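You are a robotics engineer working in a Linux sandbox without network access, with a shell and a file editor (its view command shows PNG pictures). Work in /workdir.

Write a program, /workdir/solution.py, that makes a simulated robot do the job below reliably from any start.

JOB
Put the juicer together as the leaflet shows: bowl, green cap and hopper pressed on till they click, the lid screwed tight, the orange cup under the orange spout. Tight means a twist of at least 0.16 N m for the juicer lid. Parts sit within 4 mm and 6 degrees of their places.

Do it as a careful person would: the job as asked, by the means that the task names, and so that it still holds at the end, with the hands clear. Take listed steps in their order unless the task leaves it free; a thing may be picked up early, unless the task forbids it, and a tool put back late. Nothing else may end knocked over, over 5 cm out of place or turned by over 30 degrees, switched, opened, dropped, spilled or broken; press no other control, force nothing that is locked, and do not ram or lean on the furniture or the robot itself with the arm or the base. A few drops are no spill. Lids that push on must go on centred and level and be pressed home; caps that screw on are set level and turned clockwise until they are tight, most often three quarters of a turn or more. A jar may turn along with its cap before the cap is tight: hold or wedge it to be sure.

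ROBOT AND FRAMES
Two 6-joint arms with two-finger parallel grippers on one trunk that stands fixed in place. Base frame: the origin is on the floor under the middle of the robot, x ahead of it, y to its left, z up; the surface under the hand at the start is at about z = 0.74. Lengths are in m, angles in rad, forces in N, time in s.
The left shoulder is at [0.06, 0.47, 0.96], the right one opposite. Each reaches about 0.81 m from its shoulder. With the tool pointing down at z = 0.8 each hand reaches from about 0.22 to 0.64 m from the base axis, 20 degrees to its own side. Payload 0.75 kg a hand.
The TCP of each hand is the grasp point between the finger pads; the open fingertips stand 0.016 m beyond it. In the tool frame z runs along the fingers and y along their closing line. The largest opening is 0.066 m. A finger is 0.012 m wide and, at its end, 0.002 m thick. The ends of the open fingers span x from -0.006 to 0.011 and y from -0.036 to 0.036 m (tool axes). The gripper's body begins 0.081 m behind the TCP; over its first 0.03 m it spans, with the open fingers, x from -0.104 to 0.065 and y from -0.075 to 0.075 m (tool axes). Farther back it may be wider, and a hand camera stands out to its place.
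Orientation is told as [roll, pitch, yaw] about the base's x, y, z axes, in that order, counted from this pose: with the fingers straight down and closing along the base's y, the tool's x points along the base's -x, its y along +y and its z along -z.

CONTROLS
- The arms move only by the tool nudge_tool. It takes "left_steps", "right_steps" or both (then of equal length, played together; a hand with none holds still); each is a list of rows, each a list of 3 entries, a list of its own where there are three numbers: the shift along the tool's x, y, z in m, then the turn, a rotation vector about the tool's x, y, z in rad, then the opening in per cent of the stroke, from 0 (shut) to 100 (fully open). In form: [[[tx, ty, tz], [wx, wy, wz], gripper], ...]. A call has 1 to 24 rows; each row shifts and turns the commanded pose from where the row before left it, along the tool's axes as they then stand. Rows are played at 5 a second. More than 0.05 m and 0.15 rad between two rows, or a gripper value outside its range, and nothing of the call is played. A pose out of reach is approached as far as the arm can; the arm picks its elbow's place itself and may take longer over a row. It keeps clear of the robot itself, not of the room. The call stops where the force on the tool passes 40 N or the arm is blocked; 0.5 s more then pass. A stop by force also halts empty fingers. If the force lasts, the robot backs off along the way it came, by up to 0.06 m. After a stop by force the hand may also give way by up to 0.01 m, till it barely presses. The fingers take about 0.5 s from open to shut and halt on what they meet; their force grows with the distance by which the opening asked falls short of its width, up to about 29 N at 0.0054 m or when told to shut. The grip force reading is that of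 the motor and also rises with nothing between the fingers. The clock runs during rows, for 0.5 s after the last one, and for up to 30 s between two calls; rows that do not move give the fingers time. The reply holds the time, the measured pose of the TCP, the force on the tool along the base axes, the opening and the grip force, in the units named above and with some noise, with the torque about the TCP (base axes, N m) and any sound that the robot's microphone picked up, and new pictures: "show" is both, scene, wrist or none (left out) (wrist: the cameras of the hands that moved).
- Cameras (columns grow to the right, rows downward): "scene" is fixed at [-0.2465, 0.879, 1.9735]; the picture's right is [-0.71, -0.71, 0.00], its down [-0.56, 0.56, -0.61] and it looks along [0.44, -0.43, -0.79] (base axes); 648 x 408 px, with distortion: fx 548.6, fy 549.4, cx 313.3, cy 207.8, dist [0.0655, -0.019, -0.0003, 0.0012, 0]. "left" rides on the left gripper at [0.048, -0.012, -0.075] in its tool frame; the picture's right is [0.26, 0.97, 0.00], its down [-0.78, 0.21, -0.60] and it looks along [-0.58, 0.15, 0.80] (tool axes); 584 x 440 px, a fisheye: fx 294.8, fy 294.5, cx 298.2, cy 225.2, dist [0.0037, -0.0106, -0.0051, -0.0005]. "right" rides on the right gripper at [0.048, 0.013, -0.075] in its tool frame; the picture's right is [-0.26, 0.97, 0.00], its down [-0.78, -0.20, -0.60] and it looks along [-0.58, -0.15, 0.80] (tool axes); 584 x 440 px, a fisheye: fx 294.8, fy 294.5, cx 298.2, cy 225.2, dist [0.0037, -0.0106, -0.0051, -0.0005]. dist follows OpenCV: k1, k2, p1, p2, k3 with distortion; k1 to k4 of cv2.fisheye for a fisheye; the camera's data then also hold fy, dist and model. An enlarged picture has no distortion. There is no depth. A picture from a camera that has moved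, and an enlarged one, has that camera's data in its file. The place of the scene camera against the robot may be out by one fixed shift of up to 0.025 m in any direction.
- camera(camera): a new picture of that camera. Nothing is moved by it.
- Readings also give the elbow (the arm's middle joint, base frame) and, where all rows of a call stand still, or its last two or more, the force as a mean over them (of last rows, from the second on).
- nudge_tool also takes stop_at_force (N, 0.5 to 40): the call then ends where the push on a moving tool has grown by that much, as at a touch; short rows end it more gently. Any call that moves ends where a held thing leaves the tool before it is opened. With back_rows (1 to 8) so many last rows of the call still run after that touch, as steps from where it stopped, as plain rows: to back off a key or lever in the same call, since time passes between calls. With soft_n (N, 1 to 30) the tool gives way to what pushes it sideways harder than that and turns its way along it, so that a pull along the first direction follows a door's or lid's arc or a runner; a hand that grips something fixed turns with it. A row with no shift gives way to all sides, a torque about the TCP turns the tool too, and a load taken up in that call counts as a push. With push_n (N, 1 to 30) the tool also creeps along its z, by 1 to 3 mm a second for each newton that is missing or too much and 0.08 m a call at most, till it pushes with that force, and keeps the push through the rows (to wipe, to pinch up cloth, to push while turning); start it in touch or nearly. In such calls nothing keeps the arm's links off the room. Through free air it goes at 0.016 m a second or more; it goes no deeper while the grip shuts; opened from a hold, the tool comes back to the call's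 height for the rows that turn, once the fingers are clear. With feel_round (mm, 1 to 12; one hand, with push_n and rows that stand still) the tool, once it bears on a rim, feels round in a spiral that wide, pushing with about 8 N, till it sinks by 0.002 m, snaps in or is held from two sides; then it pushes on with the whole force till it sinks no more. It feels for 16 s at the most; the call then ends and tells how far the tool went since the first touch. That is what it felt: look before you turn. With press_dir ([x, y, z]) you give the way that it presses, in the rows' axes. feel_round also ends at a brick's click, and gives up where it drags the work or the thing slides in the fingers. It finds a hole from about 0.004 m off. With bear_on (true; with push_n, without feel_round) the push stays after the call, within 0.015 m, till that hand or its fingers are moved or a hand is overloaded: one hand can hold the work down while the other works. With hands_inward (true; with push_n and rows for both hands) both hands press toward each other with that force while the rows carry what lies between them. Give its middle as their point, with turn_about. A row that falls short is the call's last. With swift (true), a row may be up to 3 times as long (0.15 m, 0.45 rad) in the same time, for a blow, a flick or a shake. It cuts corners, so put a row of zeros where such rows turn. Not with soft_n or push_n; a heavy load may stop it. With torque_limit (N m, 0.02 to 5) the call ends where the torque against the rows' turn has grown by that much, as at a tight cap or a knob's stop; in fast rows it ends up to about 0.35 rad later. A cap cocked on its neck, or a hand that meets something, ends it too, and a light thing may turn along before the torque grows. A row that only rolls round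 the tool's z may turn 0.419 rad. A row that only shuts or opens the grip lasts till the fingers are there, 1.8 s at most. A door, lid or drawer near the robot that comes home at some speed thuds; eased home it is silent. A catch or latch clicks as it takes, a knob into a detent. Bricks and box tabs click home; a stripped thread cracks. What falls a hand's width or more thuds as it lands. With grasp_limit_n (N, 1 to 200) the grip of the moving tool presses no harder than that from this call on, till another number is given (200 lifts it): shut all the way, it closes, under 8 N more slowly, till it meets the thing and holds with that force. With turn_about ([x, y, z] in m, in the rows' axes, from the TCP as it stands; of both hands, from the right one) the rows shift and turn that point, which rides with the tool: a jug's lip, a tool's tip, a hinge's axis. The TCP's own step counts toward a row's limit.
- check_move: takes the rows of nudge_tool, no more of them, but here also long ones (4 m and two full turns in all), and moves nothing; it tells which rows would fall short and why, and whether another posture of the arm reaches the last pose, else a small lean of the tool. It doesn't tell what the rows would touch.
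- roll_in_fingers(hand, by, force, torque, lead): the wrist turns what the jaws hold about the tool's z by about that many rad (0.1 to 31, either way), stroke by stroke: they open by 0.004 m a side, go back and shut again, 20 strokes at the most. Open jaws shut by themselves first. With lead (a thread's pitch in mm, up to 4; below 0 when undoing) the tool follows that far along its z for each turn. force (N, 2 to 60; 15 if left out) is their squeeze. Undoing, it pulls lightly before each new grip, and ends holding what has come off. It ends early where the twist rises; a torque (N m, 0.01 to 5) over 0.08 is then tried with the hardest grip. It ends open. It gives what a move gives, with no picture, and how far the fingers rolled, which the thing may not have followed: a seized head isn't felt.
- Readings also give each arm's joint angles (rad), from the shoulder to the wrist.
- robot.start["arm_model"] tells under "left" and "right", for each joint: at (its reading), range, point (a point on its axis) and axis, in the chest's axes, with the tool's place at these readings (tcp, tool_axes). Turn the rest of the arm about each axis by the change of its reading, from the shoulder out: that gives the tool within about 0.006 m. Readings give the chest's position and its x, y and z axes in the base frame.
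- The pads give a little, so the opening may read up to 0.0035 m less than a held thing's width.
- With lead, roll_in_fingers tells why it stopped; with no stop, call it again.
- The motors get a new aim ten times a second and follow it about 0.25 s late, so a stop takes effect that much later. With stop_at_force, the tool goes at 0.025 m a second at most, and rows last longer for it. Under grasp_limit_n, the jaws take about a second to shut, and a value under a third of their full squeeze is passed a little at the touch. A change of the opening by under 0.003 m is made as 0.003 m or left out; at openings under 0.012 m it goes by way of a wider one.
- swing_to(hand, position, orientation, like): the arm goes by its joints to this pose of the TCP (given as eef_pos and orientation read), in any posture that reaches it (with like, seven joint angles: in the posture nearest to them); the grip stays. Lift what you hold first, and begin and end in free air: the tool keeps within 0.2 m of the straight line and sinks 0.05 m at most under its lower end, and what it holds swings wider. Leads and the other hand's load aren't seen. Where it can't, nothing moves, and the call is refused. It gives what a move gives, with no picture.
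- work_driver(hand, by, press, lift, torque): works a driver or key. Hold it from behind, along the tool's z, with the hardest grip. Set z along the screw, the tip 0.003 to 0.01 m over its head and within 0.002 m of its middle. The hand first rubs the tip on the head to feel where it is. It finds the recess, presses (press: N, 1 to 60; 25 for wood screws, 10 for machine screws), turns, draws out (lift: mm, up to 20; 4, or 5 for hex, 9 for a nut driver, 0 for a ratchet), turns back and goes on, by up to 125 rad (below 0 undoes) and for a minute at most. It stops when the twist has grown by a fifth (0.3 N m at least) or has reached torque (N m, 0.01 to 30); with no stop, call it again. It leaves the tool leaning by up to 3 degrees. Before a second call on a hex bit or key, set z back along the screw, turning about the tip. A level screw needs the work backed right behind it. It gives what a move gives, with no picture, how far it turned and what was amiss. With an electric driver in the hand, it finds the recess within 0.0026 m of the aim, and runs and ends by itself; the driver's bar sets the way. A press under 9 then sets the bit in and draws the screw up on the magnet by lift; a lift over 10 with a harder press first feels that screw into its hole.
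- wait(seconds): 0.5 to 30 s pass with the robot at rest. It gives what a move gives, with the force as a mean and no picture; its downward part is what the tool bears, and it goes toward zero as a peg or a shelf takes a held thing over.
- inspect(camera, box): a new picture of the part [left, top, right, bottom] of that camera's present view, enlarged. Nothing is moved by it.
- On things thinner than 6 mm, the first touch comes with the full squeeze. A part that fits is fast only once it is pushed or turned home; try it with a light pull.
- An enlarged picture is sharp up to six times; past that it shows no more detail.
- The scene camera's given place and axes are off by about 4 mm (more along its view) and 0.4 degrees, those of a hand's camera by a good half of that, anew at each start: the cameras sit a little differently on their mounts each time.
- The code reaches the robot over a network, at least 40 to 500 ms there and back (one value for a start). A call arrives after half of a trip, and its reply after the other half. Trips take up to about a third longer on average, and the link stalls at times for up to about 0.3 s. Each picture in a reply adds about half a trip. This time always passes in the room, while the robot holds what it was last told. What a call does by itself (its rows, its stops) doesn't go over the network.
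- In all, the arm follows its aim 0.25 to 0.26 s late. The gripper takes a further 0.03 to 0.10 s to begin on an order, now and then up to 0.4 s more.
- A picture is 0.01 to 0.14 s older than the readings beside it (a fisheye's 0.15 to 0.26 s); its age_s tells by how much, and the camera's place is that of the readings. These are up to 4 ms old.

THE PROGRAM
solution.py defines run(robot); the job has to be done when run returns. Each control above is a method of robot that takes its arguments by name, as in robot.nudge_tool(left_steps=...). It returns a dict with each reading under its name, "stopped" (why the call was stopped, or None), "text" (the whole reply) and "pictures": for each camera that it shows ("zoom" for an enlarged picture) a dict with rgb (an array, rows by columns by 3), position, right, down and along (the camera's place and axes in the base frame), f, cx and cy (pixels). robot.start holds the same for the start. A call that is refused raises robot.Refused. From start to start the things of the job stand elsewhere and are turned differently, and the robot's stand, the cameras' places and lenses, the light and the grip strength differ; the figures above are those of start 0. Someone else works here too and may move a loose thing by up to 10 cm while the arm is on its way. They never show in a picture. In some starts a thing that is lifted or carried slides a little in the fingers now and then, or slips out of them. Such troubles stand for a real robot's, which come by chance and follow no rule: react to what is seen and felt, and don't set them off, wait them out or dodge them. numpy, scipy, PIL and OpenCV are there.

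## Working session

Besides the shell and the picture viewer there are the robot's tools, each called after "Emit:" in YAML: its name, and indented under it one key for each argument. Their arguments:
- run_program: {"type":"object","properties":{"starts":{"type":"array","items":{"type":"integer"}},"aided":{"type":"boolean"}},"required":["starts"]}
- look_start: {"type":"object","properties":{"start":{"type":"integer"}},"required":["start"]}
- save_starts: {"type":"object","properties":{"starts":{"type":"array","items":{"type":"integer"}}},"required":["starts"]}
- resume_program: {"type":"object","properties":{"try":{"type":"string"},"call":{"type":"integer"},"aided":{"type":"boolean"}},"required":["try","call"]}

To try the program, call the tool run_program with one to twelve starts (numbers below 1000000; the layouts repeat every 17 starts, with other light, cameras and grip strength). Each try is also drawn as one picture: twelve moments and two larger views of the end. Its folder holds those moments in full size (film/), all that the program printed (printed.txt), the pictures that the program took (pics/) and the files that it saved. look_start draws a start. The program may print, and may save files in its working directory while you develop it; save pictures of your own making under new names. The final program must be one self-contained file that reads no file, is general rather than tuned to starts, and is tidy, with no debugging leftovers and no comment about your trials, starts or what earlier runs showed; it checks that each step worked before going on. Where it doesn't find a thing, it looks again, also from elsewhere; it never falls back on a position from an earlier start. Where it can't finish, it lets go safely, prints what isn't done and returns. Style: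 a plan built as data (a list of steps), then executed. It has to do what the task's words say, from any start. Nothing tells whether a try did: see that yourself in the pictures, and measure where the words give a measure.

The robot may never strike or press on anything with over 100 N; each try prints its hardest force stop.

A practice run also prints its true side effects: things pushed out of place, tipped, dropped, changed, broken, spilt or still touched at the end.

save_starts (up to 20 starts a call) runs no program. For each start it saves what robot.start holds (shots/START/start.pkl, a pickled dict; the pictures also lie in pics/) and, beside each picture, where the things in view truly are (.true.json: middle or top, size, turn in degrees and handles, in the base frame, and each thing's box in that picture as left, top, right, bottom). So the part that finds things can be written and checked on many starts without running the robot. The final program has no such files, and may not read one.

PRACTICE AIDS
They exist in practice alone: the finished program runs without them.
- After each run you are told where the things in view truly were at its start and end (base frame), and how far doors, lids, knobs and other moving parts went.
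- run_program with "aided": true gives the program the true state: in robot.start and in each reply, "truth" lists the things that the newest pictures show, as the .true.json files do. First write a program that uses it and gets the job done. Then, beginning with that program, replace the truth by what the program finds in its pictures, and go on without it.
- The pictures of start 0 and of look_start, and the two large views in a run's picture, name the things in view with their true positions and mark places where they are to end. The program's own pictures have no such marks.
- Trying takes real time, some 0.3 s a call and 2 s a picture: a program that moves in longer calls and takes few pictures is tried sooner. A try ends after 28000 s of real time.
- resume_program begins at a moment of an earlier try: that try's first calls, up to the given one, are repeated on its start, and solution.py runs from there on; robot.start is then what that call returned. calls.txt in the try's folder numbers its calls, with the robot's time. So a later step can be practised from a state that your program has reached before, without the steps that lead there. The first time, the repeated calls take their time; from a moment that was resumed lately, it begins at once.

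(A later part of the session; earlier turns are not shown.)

```bash
cd /workdir/dev; cat arm.py
```

```text
from kin import *


# ----------------------------------------------------------------------- arms

STROKE = 0.066
PAD = np.array([0.002, 0, 0.011])
GOOD = 0.34
FINEST = 0.00025
FINGERS = {side: finger(side) for side in (-1, 1)}
FINGER_SKINS = {side: np.vstack([skin(solids, 0.009), solids[0].corners]) for side, solids in FINGERS.items()}
HAND = [box("black", (-20, 20), (-77, 77), (-101, -75)), box("black", (-105, -20), (-25, 25), (-140, -92)),
        box("black", (20, 70), (-32, 32), (-100, -72))]
HAND_SKIN = np.vstack([np.vstack([solid.surface(0.016), solid.corners]) for solid in HAND])
WRIST = [Lathe("black", [(0, -240), (55, -240), (55, -100), (0, -100)])]
LIMB = [Lathe("black", [(0, -45), (60, -45), (60, 350), (0, 350)])]

# How far each joint's command has to lead before the joint follows (rad), and the arm's stiffness (N/m).
FRICTION = np.array([0.002, 0.015, 0.007, 0.0022, 0.0035, 0.0026])
STIFFNESS = 2200


class Trouble(Exception):
    """A step did not go as it should."""


class Link:
    """The robot's calls; it keeps count of the catches that were heard to take and to let go."""

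    def __init__(self, robot):
        self.robot, self.start = robot, robot.start
        self.snaps = self.pops = 0

    def call(self, control, **arguments):
        try:
            reply = getattr(self.robot, control)(**arguments)
        except self.robot.Refused as refusal:
            raise Trouble("%s was refused: %s" % (control, refusal))
        heard = str(reply.get("heard"))
        self.snaps += heard.count("snap")
        self.pops += heard.count("pop")
        return reply


def hand_skin(opening):
    return np.vstack([HAND_SKIN] + [points + (0, side * opening / 2, 0) for side, points in FINGER_SKINS.items()])


def between(a, b, step, swing):
    """Poses along the straight way from a (left out) to b."""
    w = rotvec(inv(a) @ b)
    n = max(1, int(np.ceil(max(np.linalg.norm(b[:3, 3] - a[:3, 3]) / step, np.linalg.norm(w) / swing))))
    return [frame((b[:3, 3] - a[:3, 3]) * s) @ a @ frame(w=w * s) for s in np.arange(1, n + 1) / n]


def raised(T, height):
    return frame(UP * height) @ T


def backed(T, distance):
    return T @ frame((0, 0, -distance))


def enlarge(link, camera, points, least):
    """An enlarged picture of the points, which are given in the camera's frame."""
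    lens = link.start["pictures"][camera]
    size = np.array(lens["rgb"].shape[1::-1])
    angle = np.arctan2(np.hypot(points[:, 0], points[:, 1]), points[:, 2])
    if lens["model"] == "fisheye":
        radius, low, high = angle, size / 2 - 215, size / 2 + 215
    else:
        slope = np.tan(np.minimum(angle, 0.9))
        radius, low, high = slope * (1 + lens["dist"][0] * slope ** 2), np.zeros(2), size
    pixels = unit(points[:, :2]) * radius[:, None] * lens["f"] + (lens["cx"], lens["cy"])
    middle, half = (pixels.max(0) + pixels.min(0)) / 2, np.maximum(np.ptp(pixels, axis=0), least) / 2
    corners = np.r_[np.clip(middle - half, low, high - least), np.clip(middle + half, low + least, high)]
    picture = link.call("inspect", camera=camera, box=corners.astype(int).tolist())["pictures"]["zoom"]
    return View(picture, min(1, np.linalg.norm(points.mean(0)) / picture["f"] / FINEST))


class Scene:
    """The fixed camera."""

    def __init__(self, link, arms):
        self.link, self.arms = link, arms
        self.camera = camera_pose(link.start["pictures"]["scene"])
        self.slack = 0.015

    @property
    def unsure(self):
        return doubt(self.camera, (0.001, 0.001, self.slack), 0.002)

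    def correct(self, camera):
        self.camera, self.slack = camera, 0.003

    def look(self, points):
        return enlarge(self.link, "scene", apply(inv(self.camera), points), 70)

    def blockers(self):
        """The arms and their loads, in the camera's frame."""
        return placed([thing for arm in self.arms for thing in arm.solids(arm.angles)], inv(self.camera))


class Arm:
    """One arm: where its tool truly is, what its camera sees, and moves that allow for its soft joints."""

    def __init__(self, link, hand):
        self.link, self.hand, self.reply = link, hand, link.start
        self.linkage = Linkage(link.start, hand)
        self.mount = inv(read_pose(link.start, hand)) @ camera_pose(link.start["pictures"][hand])
        self.calibrated = False
        self.opening = STROKE
        self.lead, self.heading = np.zeros(6), np.zeros(6)
        self.shift, self.skew, self.fixed_at = np.zeros(3), np.eye(3), None
        self.load, self.hold, self.manner = None, None, None

    # Where the tool is.

    @property
    def angles(self):
        mirror = -1 if self.hand == "left" else 1
        read = np.delete(self.reply[self.hand + "_joint angles"], 2) * [mirror, 1, 1, mirror, 1, mirror]
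        exact = self.linkage.angles(read_pose(self.reply, self.hand))
        return exact if np.abs(exact - read).max() < 0.02 else read

    @property
    def pose(self):
        return self.true(read_pose(self.reply, self.hand))

    @property
    def camera(self):
        return self.pose @ self.mount

    @property
    def width(self):
        return self.reply[self.hand + "_gripper_width"]

    @property
    def unsure(self):
        """The doubt about the tool's pose, which grows with the way since a picture last fixed it."""
        way = 3 if self.fixed_at is None else min(np.linalg.norm(self.angles - self.fixed_at), 1.3)
        return doubt(backed(self.pose, 0.03), min(0.0015 + 0.003 * way, 0.007), 0.006 + 0.018 * way)

    def waist(self, read):
        x, y, _ = backed(read, self.linkage.hand)[:3, 3] - self.linkage.shoulder
        return turn(np.arctan2(y, x))[:3, :3]

    def true(self, read):
        """The tool's pose for a pose that is read; the error of the readings swings round with the waist."""
        R = self.waist(read)
        T = frame(R @ self.shift) @ read
        T[:3, :3] = R @ self.skew @ R.T @ T[:3, :3]
        return T

    def solve(self, T):
        """The joint readings at which the tool truly has the pose T."""
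        read = T
        for _ in range(3):
            R = self.waist(read)
            read = frame(-R @ self.shift) @ T
            read[:3, :3] = R @ self.skew.T @ R.T @ T[:3, :3]
        return self.linkage.angles(read)

    def correct(self, camera):
        """Learns the error of the readings from the true pose of the hand's camera."""
        T, read = camera @ inv(self.mount), read_pose(self.reply, self.hand)
        R = self.waist(read)
        self.shift, self.skew = R.T @ (T[:3, 3] - read[:3, 3]), R.T @ T[:3, :3] @ read[:3, :3].T @ R
        self.fixed_at = self.angles

    # What its camera sees.

    def look(self, points):
        return enlarge(self.link, self.hand, apply(inv(self.camera), points), 100)

    def fingers(self):
        return [(solids, frame((0, side * self.width / 2, 0))) for side, solids in FINGERS.items()]

    def cargo(self):
        """The fingers and their load, in the tool's frame."""
        return self.fingers() + ([(SHAPES[self.load], self.hold)] if self.load else [])

    def blockers(self):
        return placed(self.cargo(), inv(self.mount))

    def share_seen(self, tool, points):
        """How many of the points the camera would see past the fingers and their load, were the tool there."""
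        points = apply(inv(tool @ self.mount), points)
        return np.mean((unit(points)[:, 2] > 0.72) * clearness(np.zeros(3), points, self.blockers()))

    def calibrate(self):
        """Finds the camera's true place on the hand from where it sees the empty fingertips."""
        tips = [(solids[:1], pose) for solids, pose in self.fingers()]
        view = self.look(apply(self.pose, [(x, side * (self.width / 2 + 0.014), z) for side in (-1, 1)
                                           for x, z in ((0.016, 0.02), (-0.012, -0.008))]))
        found = fit(view, tips, inv(self.mount), doubt(np.eye(4), 0.0025, 0.002))
        if found.score > 0.4:
            self.mount, self.calibrated = inv(found.pose), True

    def check_hold(self):
        """Finds how the load lies in the fingers, where it may have slid or swung; tells whether it was seen there."""
        eye, best = inv(self.mount), None
        holds = [frame(PAD, (0, 0.35 * k, 0)) @ frame(-PAD) @ self.hold for k in (0, 0, 1, -1, 2, -2, 3, -3, 4, -4)]
        for count, hold in enumerate(holds):
            if count < 2:
                points = np.vstack([apply(T, SKINS[self.load]) for T in (holds if count else [hold])])
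                view = self.look(apply(self.pose, np.vstack([points + (x, x, 0) for x in (-0.008, 0.008)])))
            shift, tilt = ((0.005, 0.002, 0.005), (0.1, 0.15, 0.1)) if count else (0.002, 0.05)
            found = fit(view, [(SHAPES[self.load], np.eye(4))], eye @ hold, doubt(eye @ frame(PAD), shift, tilt),
                        placed(self.fingers(), eye))
            if best is None or found.score > best.score + 0.06:
                best = found
            if best.score > 0.68 - 0.05 * count:
                break
        if best.score >= GOOD:
            self.hold = self.mount @ best.pose
        return best.score >= GOOD

    # How it moves.

    def body(self, opening):
        """Points on the hand and on its load, in the tool's frame."""
        return np.vstack([hand_skin(opening)] + ([apply(self.hold, SKINS[self.load])] if self.load else []))

    def solids(self, q):
        """The whole arm at the joint readings q, as things."""
        upper, fore, tool = self.linkage.links(q)
        return [(LIMB, upper), (LIMB, fore), (WRIST + HAND, tool)] + placed(self.cargo(), self.true(tool))

    def clearance(self, q, things, body):
        """The least distance from the arm at q, with the points body on its tool, to the things."""
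        _, fore, tool = self.linkage.links(q)
        spine = np.vstack([np.linspace(fore[:3, 3], fore[:3, 3] + self.linkage.fore * fore[:3, 2], 7),
                           apply(tool, (0, 0, -0.15))])
        return min(gap(apply(self.true(tool), body), things), gap(spine, things, 0.09) - 0.05)

    def row(self, step=np.eye(4)):
        return [step[:3, 3].tolist(), rotvec(step).tolist(), round(100 * self.opening / STROKE, 1)]

    def nudge(self, rows, **options):
        """Plays the rows; tells why they were stopped, if they were."""
        self.reply = self.link.call("nudge_tool", **{self.hand + "_steps": rows}, **options)
        return self.reply["stopped"]

    def run(self, rows, **options):
        """Plays any number of rows that have to be played to their end."""
        for chunk in np.array_split(np.arange(len(rows)), -(-len(rows) // 24)):
            if self.nudge([rows[k] for k in chunk], **options):
                self.lead, self.heading = np.zeros(6), np.zeros(6)
                raise Trouble("the %s arm was %s" % (self.hand, self.reply["stopped"].split(";")[0]))

    def play(self, path, step, **options):
        """Runs through a list of joint readings, each command leading by the joint's friction."""
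        start = at = self.angles
        aim, heading = start + self.lead, self.heading
        last, rows = self.linkage.pose(aim), []
        for q in path:
            moves = np.abs(q - at) > 0.0009
            heading = np.where(moves, np.sign(q - at), heading)
            aim, at = np.where(moves, q + heading * FRICTION, aim), np.where(moves, q, at)
            for T in between(last, self.linkage.pose(aim), step, 0.145):
                rows.append(self.row(inv(last) @ T))
                last = T
        rows.append(self.row())
        self.run(rows, **options)
        now = self.angles
        went = (np.abs(now - start) > 0.002) & (np.abs(aim - now) > 0.3 * FRICTION) | (np.abs(at - start) > 0.1)
        self.lead = np.where(went, heading * FRICTION, np.clip(aim - now, -2 * FRICTION, 2 * FRICTION))
        self.heading = heading

    def straight(self, a, b, step):
        return [self.solve(T) for T in between(a, b, step, 0.1)]

    def line(self, T, step=0.02, **options):
        self.play(self.straight(self.pose, T, step), 1.5 * step, **options)

    def settle(self, T, within=0.0007):
        """Moves the tool to T and corrects what friction leaves over."""
        for _ in range(4):
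            self.line(T)
            if np.linalg.norm((self.pose[:3, 3] - T[:3, 3]) * (1, 1, 0.3)) < within:
                break

    def descend(self, T):
        """Comes down to T in short steps, in which the joints keep their heading and so steer truly."""
        start = self.angles
        for _ in range(int((self.pose[2, 3] - T[2, 3]) / 0.004) + 3):
            height = self.pose[2, 3] - T[2, 3]
            if height < 0.0015:
                break
            self.run([self.row(inv(self.pose) @ between(self.pose, raised(T, max(height - 0.004, 0)), 0.02, 0.1)[0])])
        self.heading = np.sign(self.angles - start)
        self.lead = self.heading * FRICTION

    def sweep(self, a, b):
        """Joint readings at even steps along the straight joint move from a (left out) to b."""
        poses = [self.linkage.pose(q) for q in np.linspace(a, b, 7)]
        steps = [inv(P) @ Q for P, Q in zip(poses, poses[1:])]
        n = int(6 * max(max(np.linalg.norm(S[:3, 3]) / 0.04, np.linalg.norm(rotvec(S)) / 0.13) for S in steps)) + 1
        return list(np.linspace(a, b, n + 1)[1:])

    def above(self, q, height):
        """Joint readings on the way up from q until the tool is at that height, drawn in as far as reach demands."""
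        T, path = self.linkage.pose(q), [q]
        inward = -0.01 * np.array([np.cos(q[0]), np.sin(q[0]), 0])
        while T[2, 3] < height - 0.003:
            T = raised(T, min(height - T[2, 3], 0.035))
            for _ in range(8):
                higher = self.linkage.angles(T)
                if self.linkage.strain(np.r_[higher[:5], 0]) < np.inf and np.abs(higher - path[-1]).max() < 1:
                    break
                T = frame(inward) @ T
            else:
                break
            path.append(higher)
        return path

    def travel(self, goal, things, floor):
        """Goes to the joint readings goal: up, across with hand and load over the height floor, and down."""
        here, body = self.angles, self.body(max(self.opening, self.width))
        ends = [self.linkage.pose(q) for q in (here, goal)]
        wanted = 0.8 * min(self.clearance(q, things, body) for q in (here, goal)) - 0.001
        hang = max(T[2, 3] - apply(T, body)[:, 2].min() for T in ends)
        heights = [0] * int(np.linalg.norm(ends[0][:2, 3] - ends[1][:2, 3]) < 0.05)
        ways = []
        for height in heights + list(floor + hang + np.arange(0, 0.3, 0.04)):
            up, down = self.above(here, height), self.above(goal, height)
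            path = up[1:] + self.sweep(up[-1], down[-1]) + down[-2::-1]
            ways.append((min(self.clearance(q, things, body) for q in path), path))
            if ways[-1][0] >= wanted:
                break
        room, path = max(ways, key=lambda way: way[0])
        if room < min(wanted, 0.006):
            raise Trouble("there is no free way for the %s arm" % self.hand)
        self.play(path, 0.049)

    def push(self, force, rows, **options):
        """Creeps straight down until the tool presses with that force."""
        stopped = self.nudge([self.row()] * rows, push_n=force, press_dir=(-self.pose[2, :3]).tolist(), **options)
        self.take_up_strain()
        return stopped

    def take_up_strain(self):
        """Notes that the command lies beyond the tool by as much as the tool presses down."""
        depth = max(self.reply[self.hand + "_wrist_force"][2] - 3, 0) / STIFFNESS
        self.lead = self.heading * FRICTION + self.solve(raised(self.pose, -depth)) - self.solve(self.pose)

    def grip(self, opening, **options):
        self.opening = opening
        self.nudge([self.row()] * 2, **options)
```

```bash
cd /workdir/dev; cat bench.py plan.py
```

```text
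from arm import *


# ---------------------------------------------------------------------- bench

PLATFORM_X = 0.2
ROOM = [([box("wood", (0, 1200), (-1200, 1500), (700, 740)),
          box("black", (-300, PLATFORM_X / MM), (-620, 620), (740, 835)),
          Lathe("black", [(0, 835), (65, 835), (65, 2000), (0, 2000)], (-255, 0))]
         + [Lathe("black", [(0, 835), (95, 835), (95, 900), (55, 900), (55, 1000), (0, 1000)], (60, y))
            for y in (-470, 470)], np.eye(4))]
TURNS = np.radians(np.arange(0, 360, 15))
Find = namedtuple("Find", "merit score pose seen")

# Ways to fold an arm away: its swing toward the other arm (rad), and the TCP's reach and height.
PARKS = [(2.15, 0.33, 0.97), (1.55, 0.24, 1.1), (-1.55, 0.24, 1.1)]

# Places at which a hand looks for what the scene camera doesn't show.
LOOKOUTS = [(0.42, 0.25), (0.42, -0.1), (0.42, 0.65), (0.42, -0.35), (0.3, 0.02)]


def stands(pose):
    """Whether a thing stands upright on the table itself."""
    return abs(pose[2, 3] - TABLE_Z) < 0.0003 and pose[2, 2] > 0.99999


def table_doubt(name, pose, shift, yaw):
    """The doubt about a thing that has slid and turned; one that doesn't stand on the table may also lean or be propped up."""
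    if stands(pose):
        return doubt(frame(pose[:3, 3]), (shift, shift, 0), (0, 0, 0 if name in ROUND else yaw))
    return doubt(frame(apply(pose, middle_of(name))), (shift, shift, 0.7 * shift), (yaw, yaw, 1.5 * yaw))


def explain(eye, pose, found, *doubts):
    """Where a fit puts a thing, its share of the surprise told from the eye's under the first doubt that allows for it."""
    surprise = difference(eye.camera @ found.pose, pose)
    for own in doubts:
        pull = np.linalg.solve(own + eye.unsure, surprise)
        if pull @ surprise < 25:
            break
    return moved(pose, own @ pull)


class Bench:
    """Where everything is, as far as the cameras have told."""

    def __init__(self, robot):
        self.link = Link(robot)
        self.left, self.right = self.arms = Arm(self.link, "left"), Arm(self.link, "right")
        self.scene = Scene(self.link, self.arms)
        self.poses = {}
        self.fitted = {"base": np.eye(4)}
        self.missing, self.fallen = list(SHAPES), set()
        self.anchored, self.area = False, None

    # What stands where.

    def group(self, name):
        """A part, or the base with all that is fitted to it, in its own frame."""
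        return [(SHAPES[part], seat) for part, seat in (self.fitted if name == "base" else {name: np.eye(4)}).items()]

    def points(self, name, pose):
        parts = self.fitted if name == "base" else {name: np.eye(4)}
        return np.vstack([apply(pose @ seat, SKINS[part]) for part, seat in parts.items()])

    def things(self, *but):
        return [thing for name, pose in self.poses.items() if name not in but for thing in placed(self.group(name), pose)]

    def obstacles(self, *but):
        return self.things(*but) + ROOM

    def top(self):
        """The height of the juicer so far."""
        return self.points("base", np.eye(4))[:, 2].max()

    def lose(self, name):
        if name not in self.missing:
            self.missing.append(name)
        return Trouble("the %s is not where it was" % name)

    def confirm(self, name):
        self.missing.remove(name)
        self.fallen.discard(name)

    # Moving about.

    def other(self, arm):
        return self.right if arm is self.left else self.left

    def travel(self, arm, goal):
        other = self.other(arm)
        arm.travel(goal, self.obstacles() + other.solids(other.angles), TABLE_Z + self.top() + 0.02)

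    def hover(self, arm, x, y, height):
        """Brings the hand, pointing down, to where its camera looks down on that place."""
        way = np.array([x, y]) - arm.linkage.shoulder[:2]
        reach = np.clip(np.linalg.norm(way) - 0.05, 0.22, 0.5)
        tool = frame((*(arm.linkage.shoulder[:2] + unit(way) * reach), 0.9), (0, 0, np.arctan2(way[1], way[0]))) @ DOWN
        self.park(self.other(arm))
        self.travel(arm, arm.above(arm.solve(tool), height)[-1])

    def park(self, arm, other_side=False):
        """Folds an arm away, with its load upright, where it hides least from the scene camera, or else on the other side."""
        table, shoulder = table_grid((0.22, -0.42), (0.68, 0.8), 0.03), arm.linkage.shoulder
        stance = turn(-arm.angles[0]) @ frame(-arm.pose[:3, 3]) @ arm.pose if arm.load else DOWN
        parks = []
        for swing, reach, height in [(1.0, 0.38, 1.1), (-1.0, 0.38, 1.1)] if arm.load else PARKS:
            q = arm.linkage.angles(frame((*shoulder[:2], height), (0, 0, -swing * np.sign(shoulder[1])))
                                   @ frame((reach, 0, 0)) @ stance)
            parks.append((1 - clearness(self.scene.camera[:3, 3], table, arm.solids(q)).mean() + 0.03 * (swing < 0), q))
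        parks.sort(key=lambda item: item[0])
        goal = parks[-1 if other_side and parks[0][0] > 0 else 0][1]
        if np.abs(goal - arm.angles).max() > 0.15:
            self.travel(arm, goal)

    # Looking.

    def match(self, eye, name, pose, own, view=None):
        """Fits a thing, expected at pose with the doubt own, to a picture from the eye."""
        back = inv(eye.camera)
        if view is None:
            points = self.points(name, pose)[::5]
            spread = 0.008 + 2 * np.sqrt(carried(own + eye.unsure, inv(pose))[:2, :2].trace() / 2)
            view = eye.look(np.vstack([points + (x, y, 0) for x in (-spread, spread) for y in (-spread, spread)]))
        blockers = eye.blockers() + placed(self.things(name, *self.missing), back)
        return fit(view, self.group(name), back @ pose, carried(eye.unsure + own, back), blockers), view

    def sight(self, arm, name, shift=0.001, yaw=0.01):
        """Finds a thing with the hand's camera, and from it the hand's true pose; gives the picture."""
        pose = self.poses[name]
        own = table_doubt(name, pose, shift, yaw)
        found, view = self.match(arm, name, pose, own)
        if found.score < GOOD:
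            raise self.lose(name)
        self.poses[name] = explain(arm, pose, found, own * (0.0005 / shift) ** 2, own)
        arm.correct(self.poses[name] @ inv(found.pose))
        return view

    def sees_juicer(self, arm, tool):
        return arm.share_seen(tool, self.points("base", self.poses["base"])[::7]) > 0.2

    def vantage(self, arm, tool):
        """The joint readings for the tool's pose, moved aside as far as it takes to see the juicer past the load."""
        body, things = arm.body(arm.width), self.obstacles()
        for shift in [frame()] + [turn(a) @ frame((r, 0, 0)) @ turn(-a) for r in (0.04, 0.08, 0.12) for a in TURNS[::2]]:
            q = arm.solve(shift @ tool)
            if self.sees_juicer(arm, shift @ tool) and arm.linkage.strain(q) < np.inf and arm.clearance(q, things, body) > 0.01:
                return q
        return arm.solve(tool)

    def review(self, place, *but):
        """Checks with the scene camera that nothing near a place has been moved meanwhile."""
        near = {name: self.points(name, pose) for name, pose in self.poses.items() if name not in but}
        near = {name: points for name, points in near.items() if np.linalg.norm((points - place)[:, :2], axis=1).min() < 0.18}
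        view = self.scene.look(np.vstack([place, *near.values()]))
        for name, points in near.items():
            pose, hiders = self.poses[name], placed(self.scene.blockers(), self.scene.camera) + self.things(name)
            if name != "leaflet" and clearness(self.scene.camera[:3, 3], points[::3], hiders).mean() > 0.6:
                found, _ = self.match(self.scene, name, pose, table_doubt(name, pose, 0.003, 0.02), view)
                if found.score < GOOD:
                    raise self.lose(name)

    def stances(self, name, fallen):
        """The ways in which a thing may stand on the table, or else lie about after a fall."""
        if fallen:
            sides = [turn(a) @ on_side(name, np.radians(tilt)) for tilt in LYING.get(name, []) for a in TURNS[::2]]
            return sides + [raised(stance, 0.006) for stance in self.stances(name, False)]
        if name == "base" and self.anchored:
            return [turn(yaw_of(self.poses[name]) + a) for a in TURNS[:7] - TURNS[3]]
        return [np.eye(4)] if name in ROUND else [turn(a) for a in (TURNS[15:22] if name == "leaflet" else TURNS)]

    def seek(self, eye, view, maps, name, fallen):
        """Tries the places that suit a thing's colours by its shape in a close view; gives the best find, if any."""
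        known, group, middle = self.things(*self.missing), self.group(name), middle_of(name)
        tried, best = [], Find(0, 0, None, None)
        for colour, pose in likely_places(view, eye.camera, maps, group, self.stances(name, fallen)):
            if colour < max(0.22, best.merit / 0.85) or len(tried) == (30 if fallen and eye is not self.scene else 6):
                break
            near = [other for other in tried if np.linalg.norm(apply(pose - other, middle)) < 0.025]
            if all(np.linalg.norm(rotvec(inv(other) @ pose)) > 0.45 for other in near):
                if gap(self.points(name, pose)[::3], known) > (-0.015 if fallen else -0.004):
                    tried.append(pose)
                    own = table_doubt(name, pose, 0.007, 0.13)
                    found, _ = self.match(eye, name, pose, own)
                    colour = colour_scores(view, eye.camera, maps, placed(group, eye.camera @ found.pose), np.zeros((1, 3)))[0]
                    if found.score > 0.4 and colour > 0.2 and colour * found.score > best.merit:
                        best = Find(colour * found.score, found.score, explain(eye, pose, found, own), found.pose)
        return best

    def scan(self, eye):
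        """Looks over the table for what is missing; a fallen thing counts as found only when a hand has seen it."""
        view = eye.look(np.vstack([table_grid(*WORK_AREA, 0.1) + UP * z for z in (0, 0.15)]))
        maps = paint_maps(view, eye.camera)
        arms = [thing for arm in self.arms
                for thing in (placed(arm.cargo(), arm.pose) if arm is eye else arm.solids(arm.angles))]
        erase(view, eye.camera, maps, arms + [(ROOM[0][0][1:], np.eye(4))] + self.things(*self.missing))
        for name in [name for name in SHAPES if name in self.missing]:
            found = self.seek(eye, view, maps, name, False)
            if name in self.fallen or (found.score < 0.65 and name in LYING and self.area is not None):
                found = max(found, self.seek(eye, view, maps, name, True), key=lambda find: find.merit + 0.03 * (find is found))
            if found.merit:
                self.poses[name] = found.pose
                if eye is self.scene and (name in self.fallen or not stands(found.pose)):
                    self.fallen.add(name)
                else:
                    self.confirm(name)
                if eye is not self.scene or (name == "base" and not self.anchored):
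                    eye.correct(found.pose @ inv(found.seen))
                erase(view, eye.camera, maps, placed(self.group(name), found.pose))

    def look_out(self, x, y, height):
        """Scans from over a place with the nearer hand, once a known thing has told where that hand truly is."""
        arm = self.left if y > 0.03 else self.right
        arm.opening = arm.opening if arm.load else STROKE
        self.hover(arm, x, y, height)
        seen = {name: arm.share_seen(arm.pose, self.points(name, pose)[::3]) / np.linalg.norm((pose - arm.pose)[:3, 3])
                for name, pose in self.poses.items() if name not in self.missing + ["leaflet", "cap"]}
        if max(seen.values(), default=0) > 1:
            with suppress(Trouble):
                self.sight(arm, max(seen, key=seen.get), 0.004, 0.02)
        self.scan(arm)

    def survey(self):
        """Finds all that is missing: with the scene camera, past the arms either way, and with the hands' cameras."""
        def wanted():
            return [name for name in self.missing if name != "leaflet"]
        for other_side in (False, True):
            if self.missing:
                self.park(self.left, other_side)
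                self.park(self.right, other_side)
                self.scan(self.scene)
            if "base" not in self.missing and not self.anchored:
                self.anchor()
                self.scan(self.scene)
            for name in wanted():
                if name in self.missing and name in self.poses and (other_side or name in self.fallen):
                    self.look_out(*apply(self.poses[name], middle_of(name))[:2], 0.96)
        for x, y in LOOKOUTS:
            if wanted():
                self.look_out(x, y, 1.08)
        self.missing = wanted()
        if self.missing:
            raise Trouble("not found: " + ", ".join(self.missing))
        if self.area is None:
            self.area = ConvexHull([pose[:2, 3] for name, pose in self.poses.items() if name != "leaflet"]).equations

    def anchor(self):
        """Ties the scene camera to the left hand's view of the base, and settles which end of the base is which."""
        arm, before = self.left, self.poses["base"]
        arm.opening = 0.05
        self.hover(arm, *before[:2, 3], 1.02)
        arm.calibrate()
        own = table_doubt("base", before, 0.025, 0.04)
        rough, view = self.match(arm, "base", before, own)
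        fits = {a: fit(view, self.group("base"), rough.pose @ turn(a), doubt(rough.pose, 0.004, 0.03), arm.blockers())
                for a in (0, np.pi)}
        a = max(fits, key=lambda a: fits[a].score)
        if fits[a].score < GOOD:
            raise self.lose("base")
        before = before @ turn(a)
        after = explain(arm, before, fits[a], own)
        arm.correct(after @ inv(fits[a].pose))
        self.poses["base"] = before
        self.review(before[:3, 3])
        error = frame(after[:3, 3] - before[:3, 3])
        self.scene.camera = error @ self.scene.camera
        self.poses = {name: error @ pose for name, pose in self.poses.items()}
        self.anchored = True
from bench import *


# --------------------------------------------------------------------- grasps

Grip = namedtuple("Grip", "offset height lean width opening force")
Move = namedtuple("Move", "cost arm grip grasp target")
NO_MOVE = Move(np.inf, None, None, None, None)
TILTS = np.radians([0, 12, -12, 24, -24, 36, -36])
STEEP_TILTS = np.radians([0, 12, -12, 24, -24, 36, -36, 48, -48])
SIDE_TILTS = np.radians([side * tilt for tilt in range(24, 160, 12) for side in (1, -1)])
TIP = np.array([0.0037, 0, 0.0155])
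DETOUR = 1.5
FALLEN = 0.45

# Where the TCP goes on each part (mm from its axis and over its foot), how its wall leans there (rad),
# how thick it is, how far the fingers open for it (mm), and how hard they may squeeze (N).
GRIPS = {
    "juice cup": Grip(0, 71, 0, 57, 66, 200),
    "pulp cup": Grip(0, 71, 0, 57, 66, 200),
    "bowl": Grip(56.5, 52, 0, 3, 22, 200),
    "cap": Grip(0, 21, 0, 22, 40, 9),
    "wiper": Grip(47.2, 75.5, 0, 5.8, 22, 200),
    "strainer": Grip(45, 90, 0, 8.5, 24, 200),
    "auger": Grip(0, 91, 0, 20, 36, 200),
    "lid": Grip(0, 86, 0, 46, 66, 200),
    "hopper": Grip(42.9, 33, 0.709, 2.3, 16, 200),
    "pusher": Grip(0, 84, 0, 25, 42, 200),
}

# Grips round the body, for parts that have fallen over.
SPARE_GRIPS = {
    "juice cup": Grip(0, 44, 0, 54, 66, 200),
    "pulp cup": Grip(0, 44, 0, 54, 66, 200),
    "strainer": Grip(0, 26, 0, 55, 66, 200),
    "auger": Grip(0, 52, 0, 55, 66, 200),
    "hopper": Grip(0, 17, 0, 54, 66, 200),
    "pusher": Grip(0, 40, 0, 35, 52, 200),
}

# Where the fingertips may press a part home (x, y, z on it) and their opening (mm).
PRESSES = {
    "bowl": [(0, 0, 6, 30), (-69, 0, 32.2, 0), (0, 69, 43.2, 0), (69, 0, 26.5, 0)],
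    "cap": [(0, 0, 22, 8)],
    "hopper": [(0, 0, 15, 42)],
}


def cost_of(move):
    return move.cost


def grasp_of(grip, side, tilt):
    """A tool pose in the part's frame; the pads' middle stays at the same place for every tilt."""
    T = frame(np.array([0, side * grip.offset, grip.height]) * MM, (-side * grip.lean, 0, 0)) @ DOWN
    return T @ frame(PAD * UP, (0, tilt, 0)) @ frame(-PAD)


def withdrawn(tool, height):
    """The tool, drawn back along its fingers until their tips are at that height."""
    return backed(tool, (height - apply(tool, (0, 0, 0.016))[2]) / max(-tool[2, 2], 0.5))


def pick_poses(name, source, grasp):
    """The grasp, the near and far places to look from, and the lift."""
    top, tool = apply(source, SKINS[name])[:, 2].max(), source @ grasp
    near = withdrawn(tool, top + 0.014)
    return [tool, near, raised(near, max(0.03, TABLE_Z + 0.1 - top)), raised(tool, 0.04)]


def place_poses(tool, entry):
    """The seat, the place to look from, and the retreat."""
    return [tool, raised(tool, entry + 0.03), withdrawn(tool, apply(tool, (0, 0, 0.016))[2] + 0.04)]


def best_way(arm, ways, things, opening, touched, limit):
    """The cheapest of the ways (lists of tool poses) that the arm can go freely for less than limit: its cost and number."""
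    body, strains = hand_skin(opening), []
    for way in ways:
        strain = 2 * (1 + way[0][2, 2]) if way[0][2, 2] < -0.15 else np.inf
        reached = strain < limit and arm.linkage.strain(arm.solve(way[0])) < limit
        strains.append(strain + max(arm.linkage.strain(arm.solve(T)) for T in way) if reached else np.inf)
    best = (np.inf, 0)
    for k in np.argsort(strains):
        cost = strains[k]
        for T in ways[k]:
            if cost < limit:
                room = arm.clearance(arm.solve(T), things, body)
                cost = max(cost, strains[k] + 2 * max(1 - room / 0.018, 0) ** 2) if room > 0.002 else np.inf
        if cost < limit and gap(apply(ways[k][0], body), touched) > 0.001:
            best, limit = (cost, k), cost
    return best


def plan_place(bench, arm, name, grip, grasp, targets, entry, limit):
    """The best way to put a part, held in that grasp, at one of the poses targets; a round one is turned at will."""
    targets = [target @ turn(a) for target in targets for a in (TURNS if name in ROUND else [0])]
    ways = [place_poses(T @ grasp, entry) for T in targets]
    cost, k = best_way(arm, ways, bench.obstacles(name), grip.opening * MM, [], limit)
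    return Move(cost, arm, grip, grasp, targets[k])


def choices(name, source, target, upright):
    """The grips and tilts that may take a part from one pose to another, each after its cost; the cheapest first."""
    slopes = np.array([slope_of(source), slope_of(target)])
    if slopes[0] < FALLEN:
        grips, tilts = [GRIPS[name]], TILTS[:1] if upright else TILTS
    else:
        grips, tilts = [table[name] for table in (GRIPS, SPARE_GRIPS) if name in table], SIDE_TILTS
    return sorted((1.5 * ((abs(tilt) - slopes) ** 2).sum() + k, grip, tilt) for k, grip in enumerate(grips) for tilt in tilts)


def plan_move(bench, arm, name, source, targets, entry=0.02, upright=False, limit=np.inf):
    """The best way for one arm to take a part to one of the poses targets, from the pose source or else from its hold."""
    if not targets or (source is None and upright and arm.hold[2, 2] > -0.99):
        return NO_MOVE
    if source is None:
        return plan_place(bench, arm, name, arm.manner, inv(arm.hold), targets, entry, limit)
    things, best = bench.obstacles(name), NO_MOVE
    for cost, grip, tilt in choices(name, source, targets[0], upright):
        for side in (1, -1) if grip.offset else (1,):
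            for turns in [TURNS] if name in ROUND else TURNS[:, None]:
                if cost < limit:
                    grasps = [turn(a) @ grasp_of(grip, side, tilt) for a in turns]
                    take, k = best_way(arm, [pick_poses(name, source, grasp) for grasp in grasps], things,
                                       grip.opening * MM, [(SHAPES[name], source)], limit - cost)
                    if take < np.inf:
                        move = plan_place(bench, arm, name, grip, grasps[k], targets, entry, limit - cost - take)
                        best = min(best, move._replace(cost=cost + take + move.cost), key=cost_of)
                        limit = min(limit, best.cost)
    return best


def free_spots(bench, name, arm):
    """A few empty places among the parts that the arm and the left arm reach with ease, each as a list of poses."""
    grid = table_grid((0.26, -0.2), (0.62, 0.8), 0.02)
    grid = grid[(grid[:, :2] @ bench.area[:, :2].T + bench.area[:, 2]).max(1) < 0]
    others = np.vstack([bench.points(other, pose) for other, pose in bench.poses.items() if other != name])
    room = np.minimum(cKDTree(others[:, :2]).query(grid[:, :2])[0], grid[:, 0] - PLATFORM_X)
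    room -= np.linalg.norm(SKINS[name][:, :2], axis=1).max()
    reach = np.array([np.linalg.norm(grid[:, :2] - a.linkage.shoulder[:2], axis=1) for a in (arm, bench.left)])
    cost = 3 * np.maximum(1 - room / 0.07, 0) ** 2 + (np.maximum(np.abs(reach - 0.41) - 0.09, 0) ** 2).sum(0) / 0.06 ** 2
    spots = []
    for k in np.argsort(cost):
        if len(spots) < 4 and room[k] > 0.02 and all(np.linalg.norm(grid[k] - spot) > 0.05 for spot in spots):
            spots.append(grid[k])
    return [[frame(spot, (0, 0, a)) for a in (TURNS[:1] if name in ROUND else TURNS)] for spot in spots]


def sides_at(name, spot):
    return [spot @ turn(a) @ on_side(name, np.radians(LYING[name][0])) for a in TURNS[::3]]


def plan_delivery(bench, step, source, arms):
    """A move to the seat, or else one to a place on the table from which the seat is easier to reach."""
    def to_seat(source, limit):
        return plan_move(bench, bench.left, step.part, source, [bench.poses["base"] @ step.seat], step.entry,
                         step.fastening == "screw", limit)
    best, direct = to_seat(source, np.inf) if bench.left in arms else NO_MOVE, True
    for arm in arms:
        for spot in free_spots(bench, step.part, arm):
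            first = plan_move(bench, arm, step.part, source, spot, limit=best.cost - DETOUR)
            if first.cost < np.inf:
                cost = first.cost + DETOUR + to_seat(first.target, best.cost - DETOUR - first.cost).cost
                if cost < best.cost:
                    best, direct = first._replace(cost=cost), False
    return best, direct


def plan_righting(bench, name, source, arms):
    """A move that stands a fallen part up, or else one that lays it down so that it is easier to stand up."""
    spots = {arm: sum(free_spots(bench, name, arm), []) for arm in arms}
    best = min((plan_move(bench, arm, name, source, spots[arm]) for arm in arms), key=cost_of)
    for arm in arms:
        for spot in spots[arm]:
            if best.cost == np.inf and plan_move(bench, arm, name, source, sides_at(name, spot)).cost < np.inf:
                costs = [plan_move(bench, arm, name, side, [spot], limit=12).cost for side in sides_at(name, spot)]
                handy = [side for side, cost in zip(sides_at(name, spot), costs) if cost < min(costs) + 1]
                best = plan_move(bench, arm, name, source, handy)
    return best


def plan_route(bench, step, holder):
    """The next move for a step's part, and whether it ends at the seat."""
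    name = step.part
    source, arms = (None, [holder]) if holder else (bench.poses[name], [bench.right, bench.left])
    askew = slope_of(holder.hold @ DOWN) > 0.9 or holder.manner != GRIPS[name] if holder else slope_of(source) > FALLEN
    move, direct = (NO_MOVE, False) if askew else plan_delivery(bench, step, source, arms)
    if move.cost == np.inf and name in LYING:
        move, direct = plan_righting(bench, name, source, arms), False
    if move.cost == np.inf:
        if not holder:
            bench.lose(name)
        raise Trouble("no arm can bring the %s to its place" % name)
    return move, direct


def press_poses(tool, top):
    """Just over the touch, a little farther off, and clear of a part whose top is at that height."""
    near = raised(tool, 0.008)
    return [near, backed(near, 0.008), withdrawn(near, max(top + 0.015, tool[2, 3] + 0.015))]


def plan_press(bench, name):
    """Where the fingertips best press on a fitted part: their opening, and the tool's pose on the base."""
    base, pose = bench.poses["base"], bench.poses["base"] @ bench.fitted[name]
    others = placed([(SHAPES[part], seat) for part, seat in bench.fitted.items() if part != name], base)
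    top = apply(pose, SKINS[name])[:, 2].max()
    best = (np.inf, None, None)
    for x, y, z, opening in np.multiply(PRESSES[name], MM):
        for tilt in STEEP_TILTS:
            cost = 4 * tilt ** 2 + 100 * np.hypot(x, y)
            if cost < best[0]:
                touch = DOWN @ frame(w=(0, tilt, 0)) @ frame(-TIP + (0.004 * np.sign(tilt), 0, 0))
                tools = [pose @ frame((x, y, z), (0, 0, a)) @ touch for a in TURNS]
                more, k = best_way(bench.left, [press_poses(tool, top) for tool in tools],
                                   others + bench.obstacles("base"), opening, [(SHAPES[name], pose)], best[0] - cost)
                best = min(best, (cost + more, opening, inv(base) @ tools[k]), key=lambda item: item[0])
    if best[0] == np.inf:
        raise Trouble("the %s can't be pressed" % name)
    return best[1:]
```

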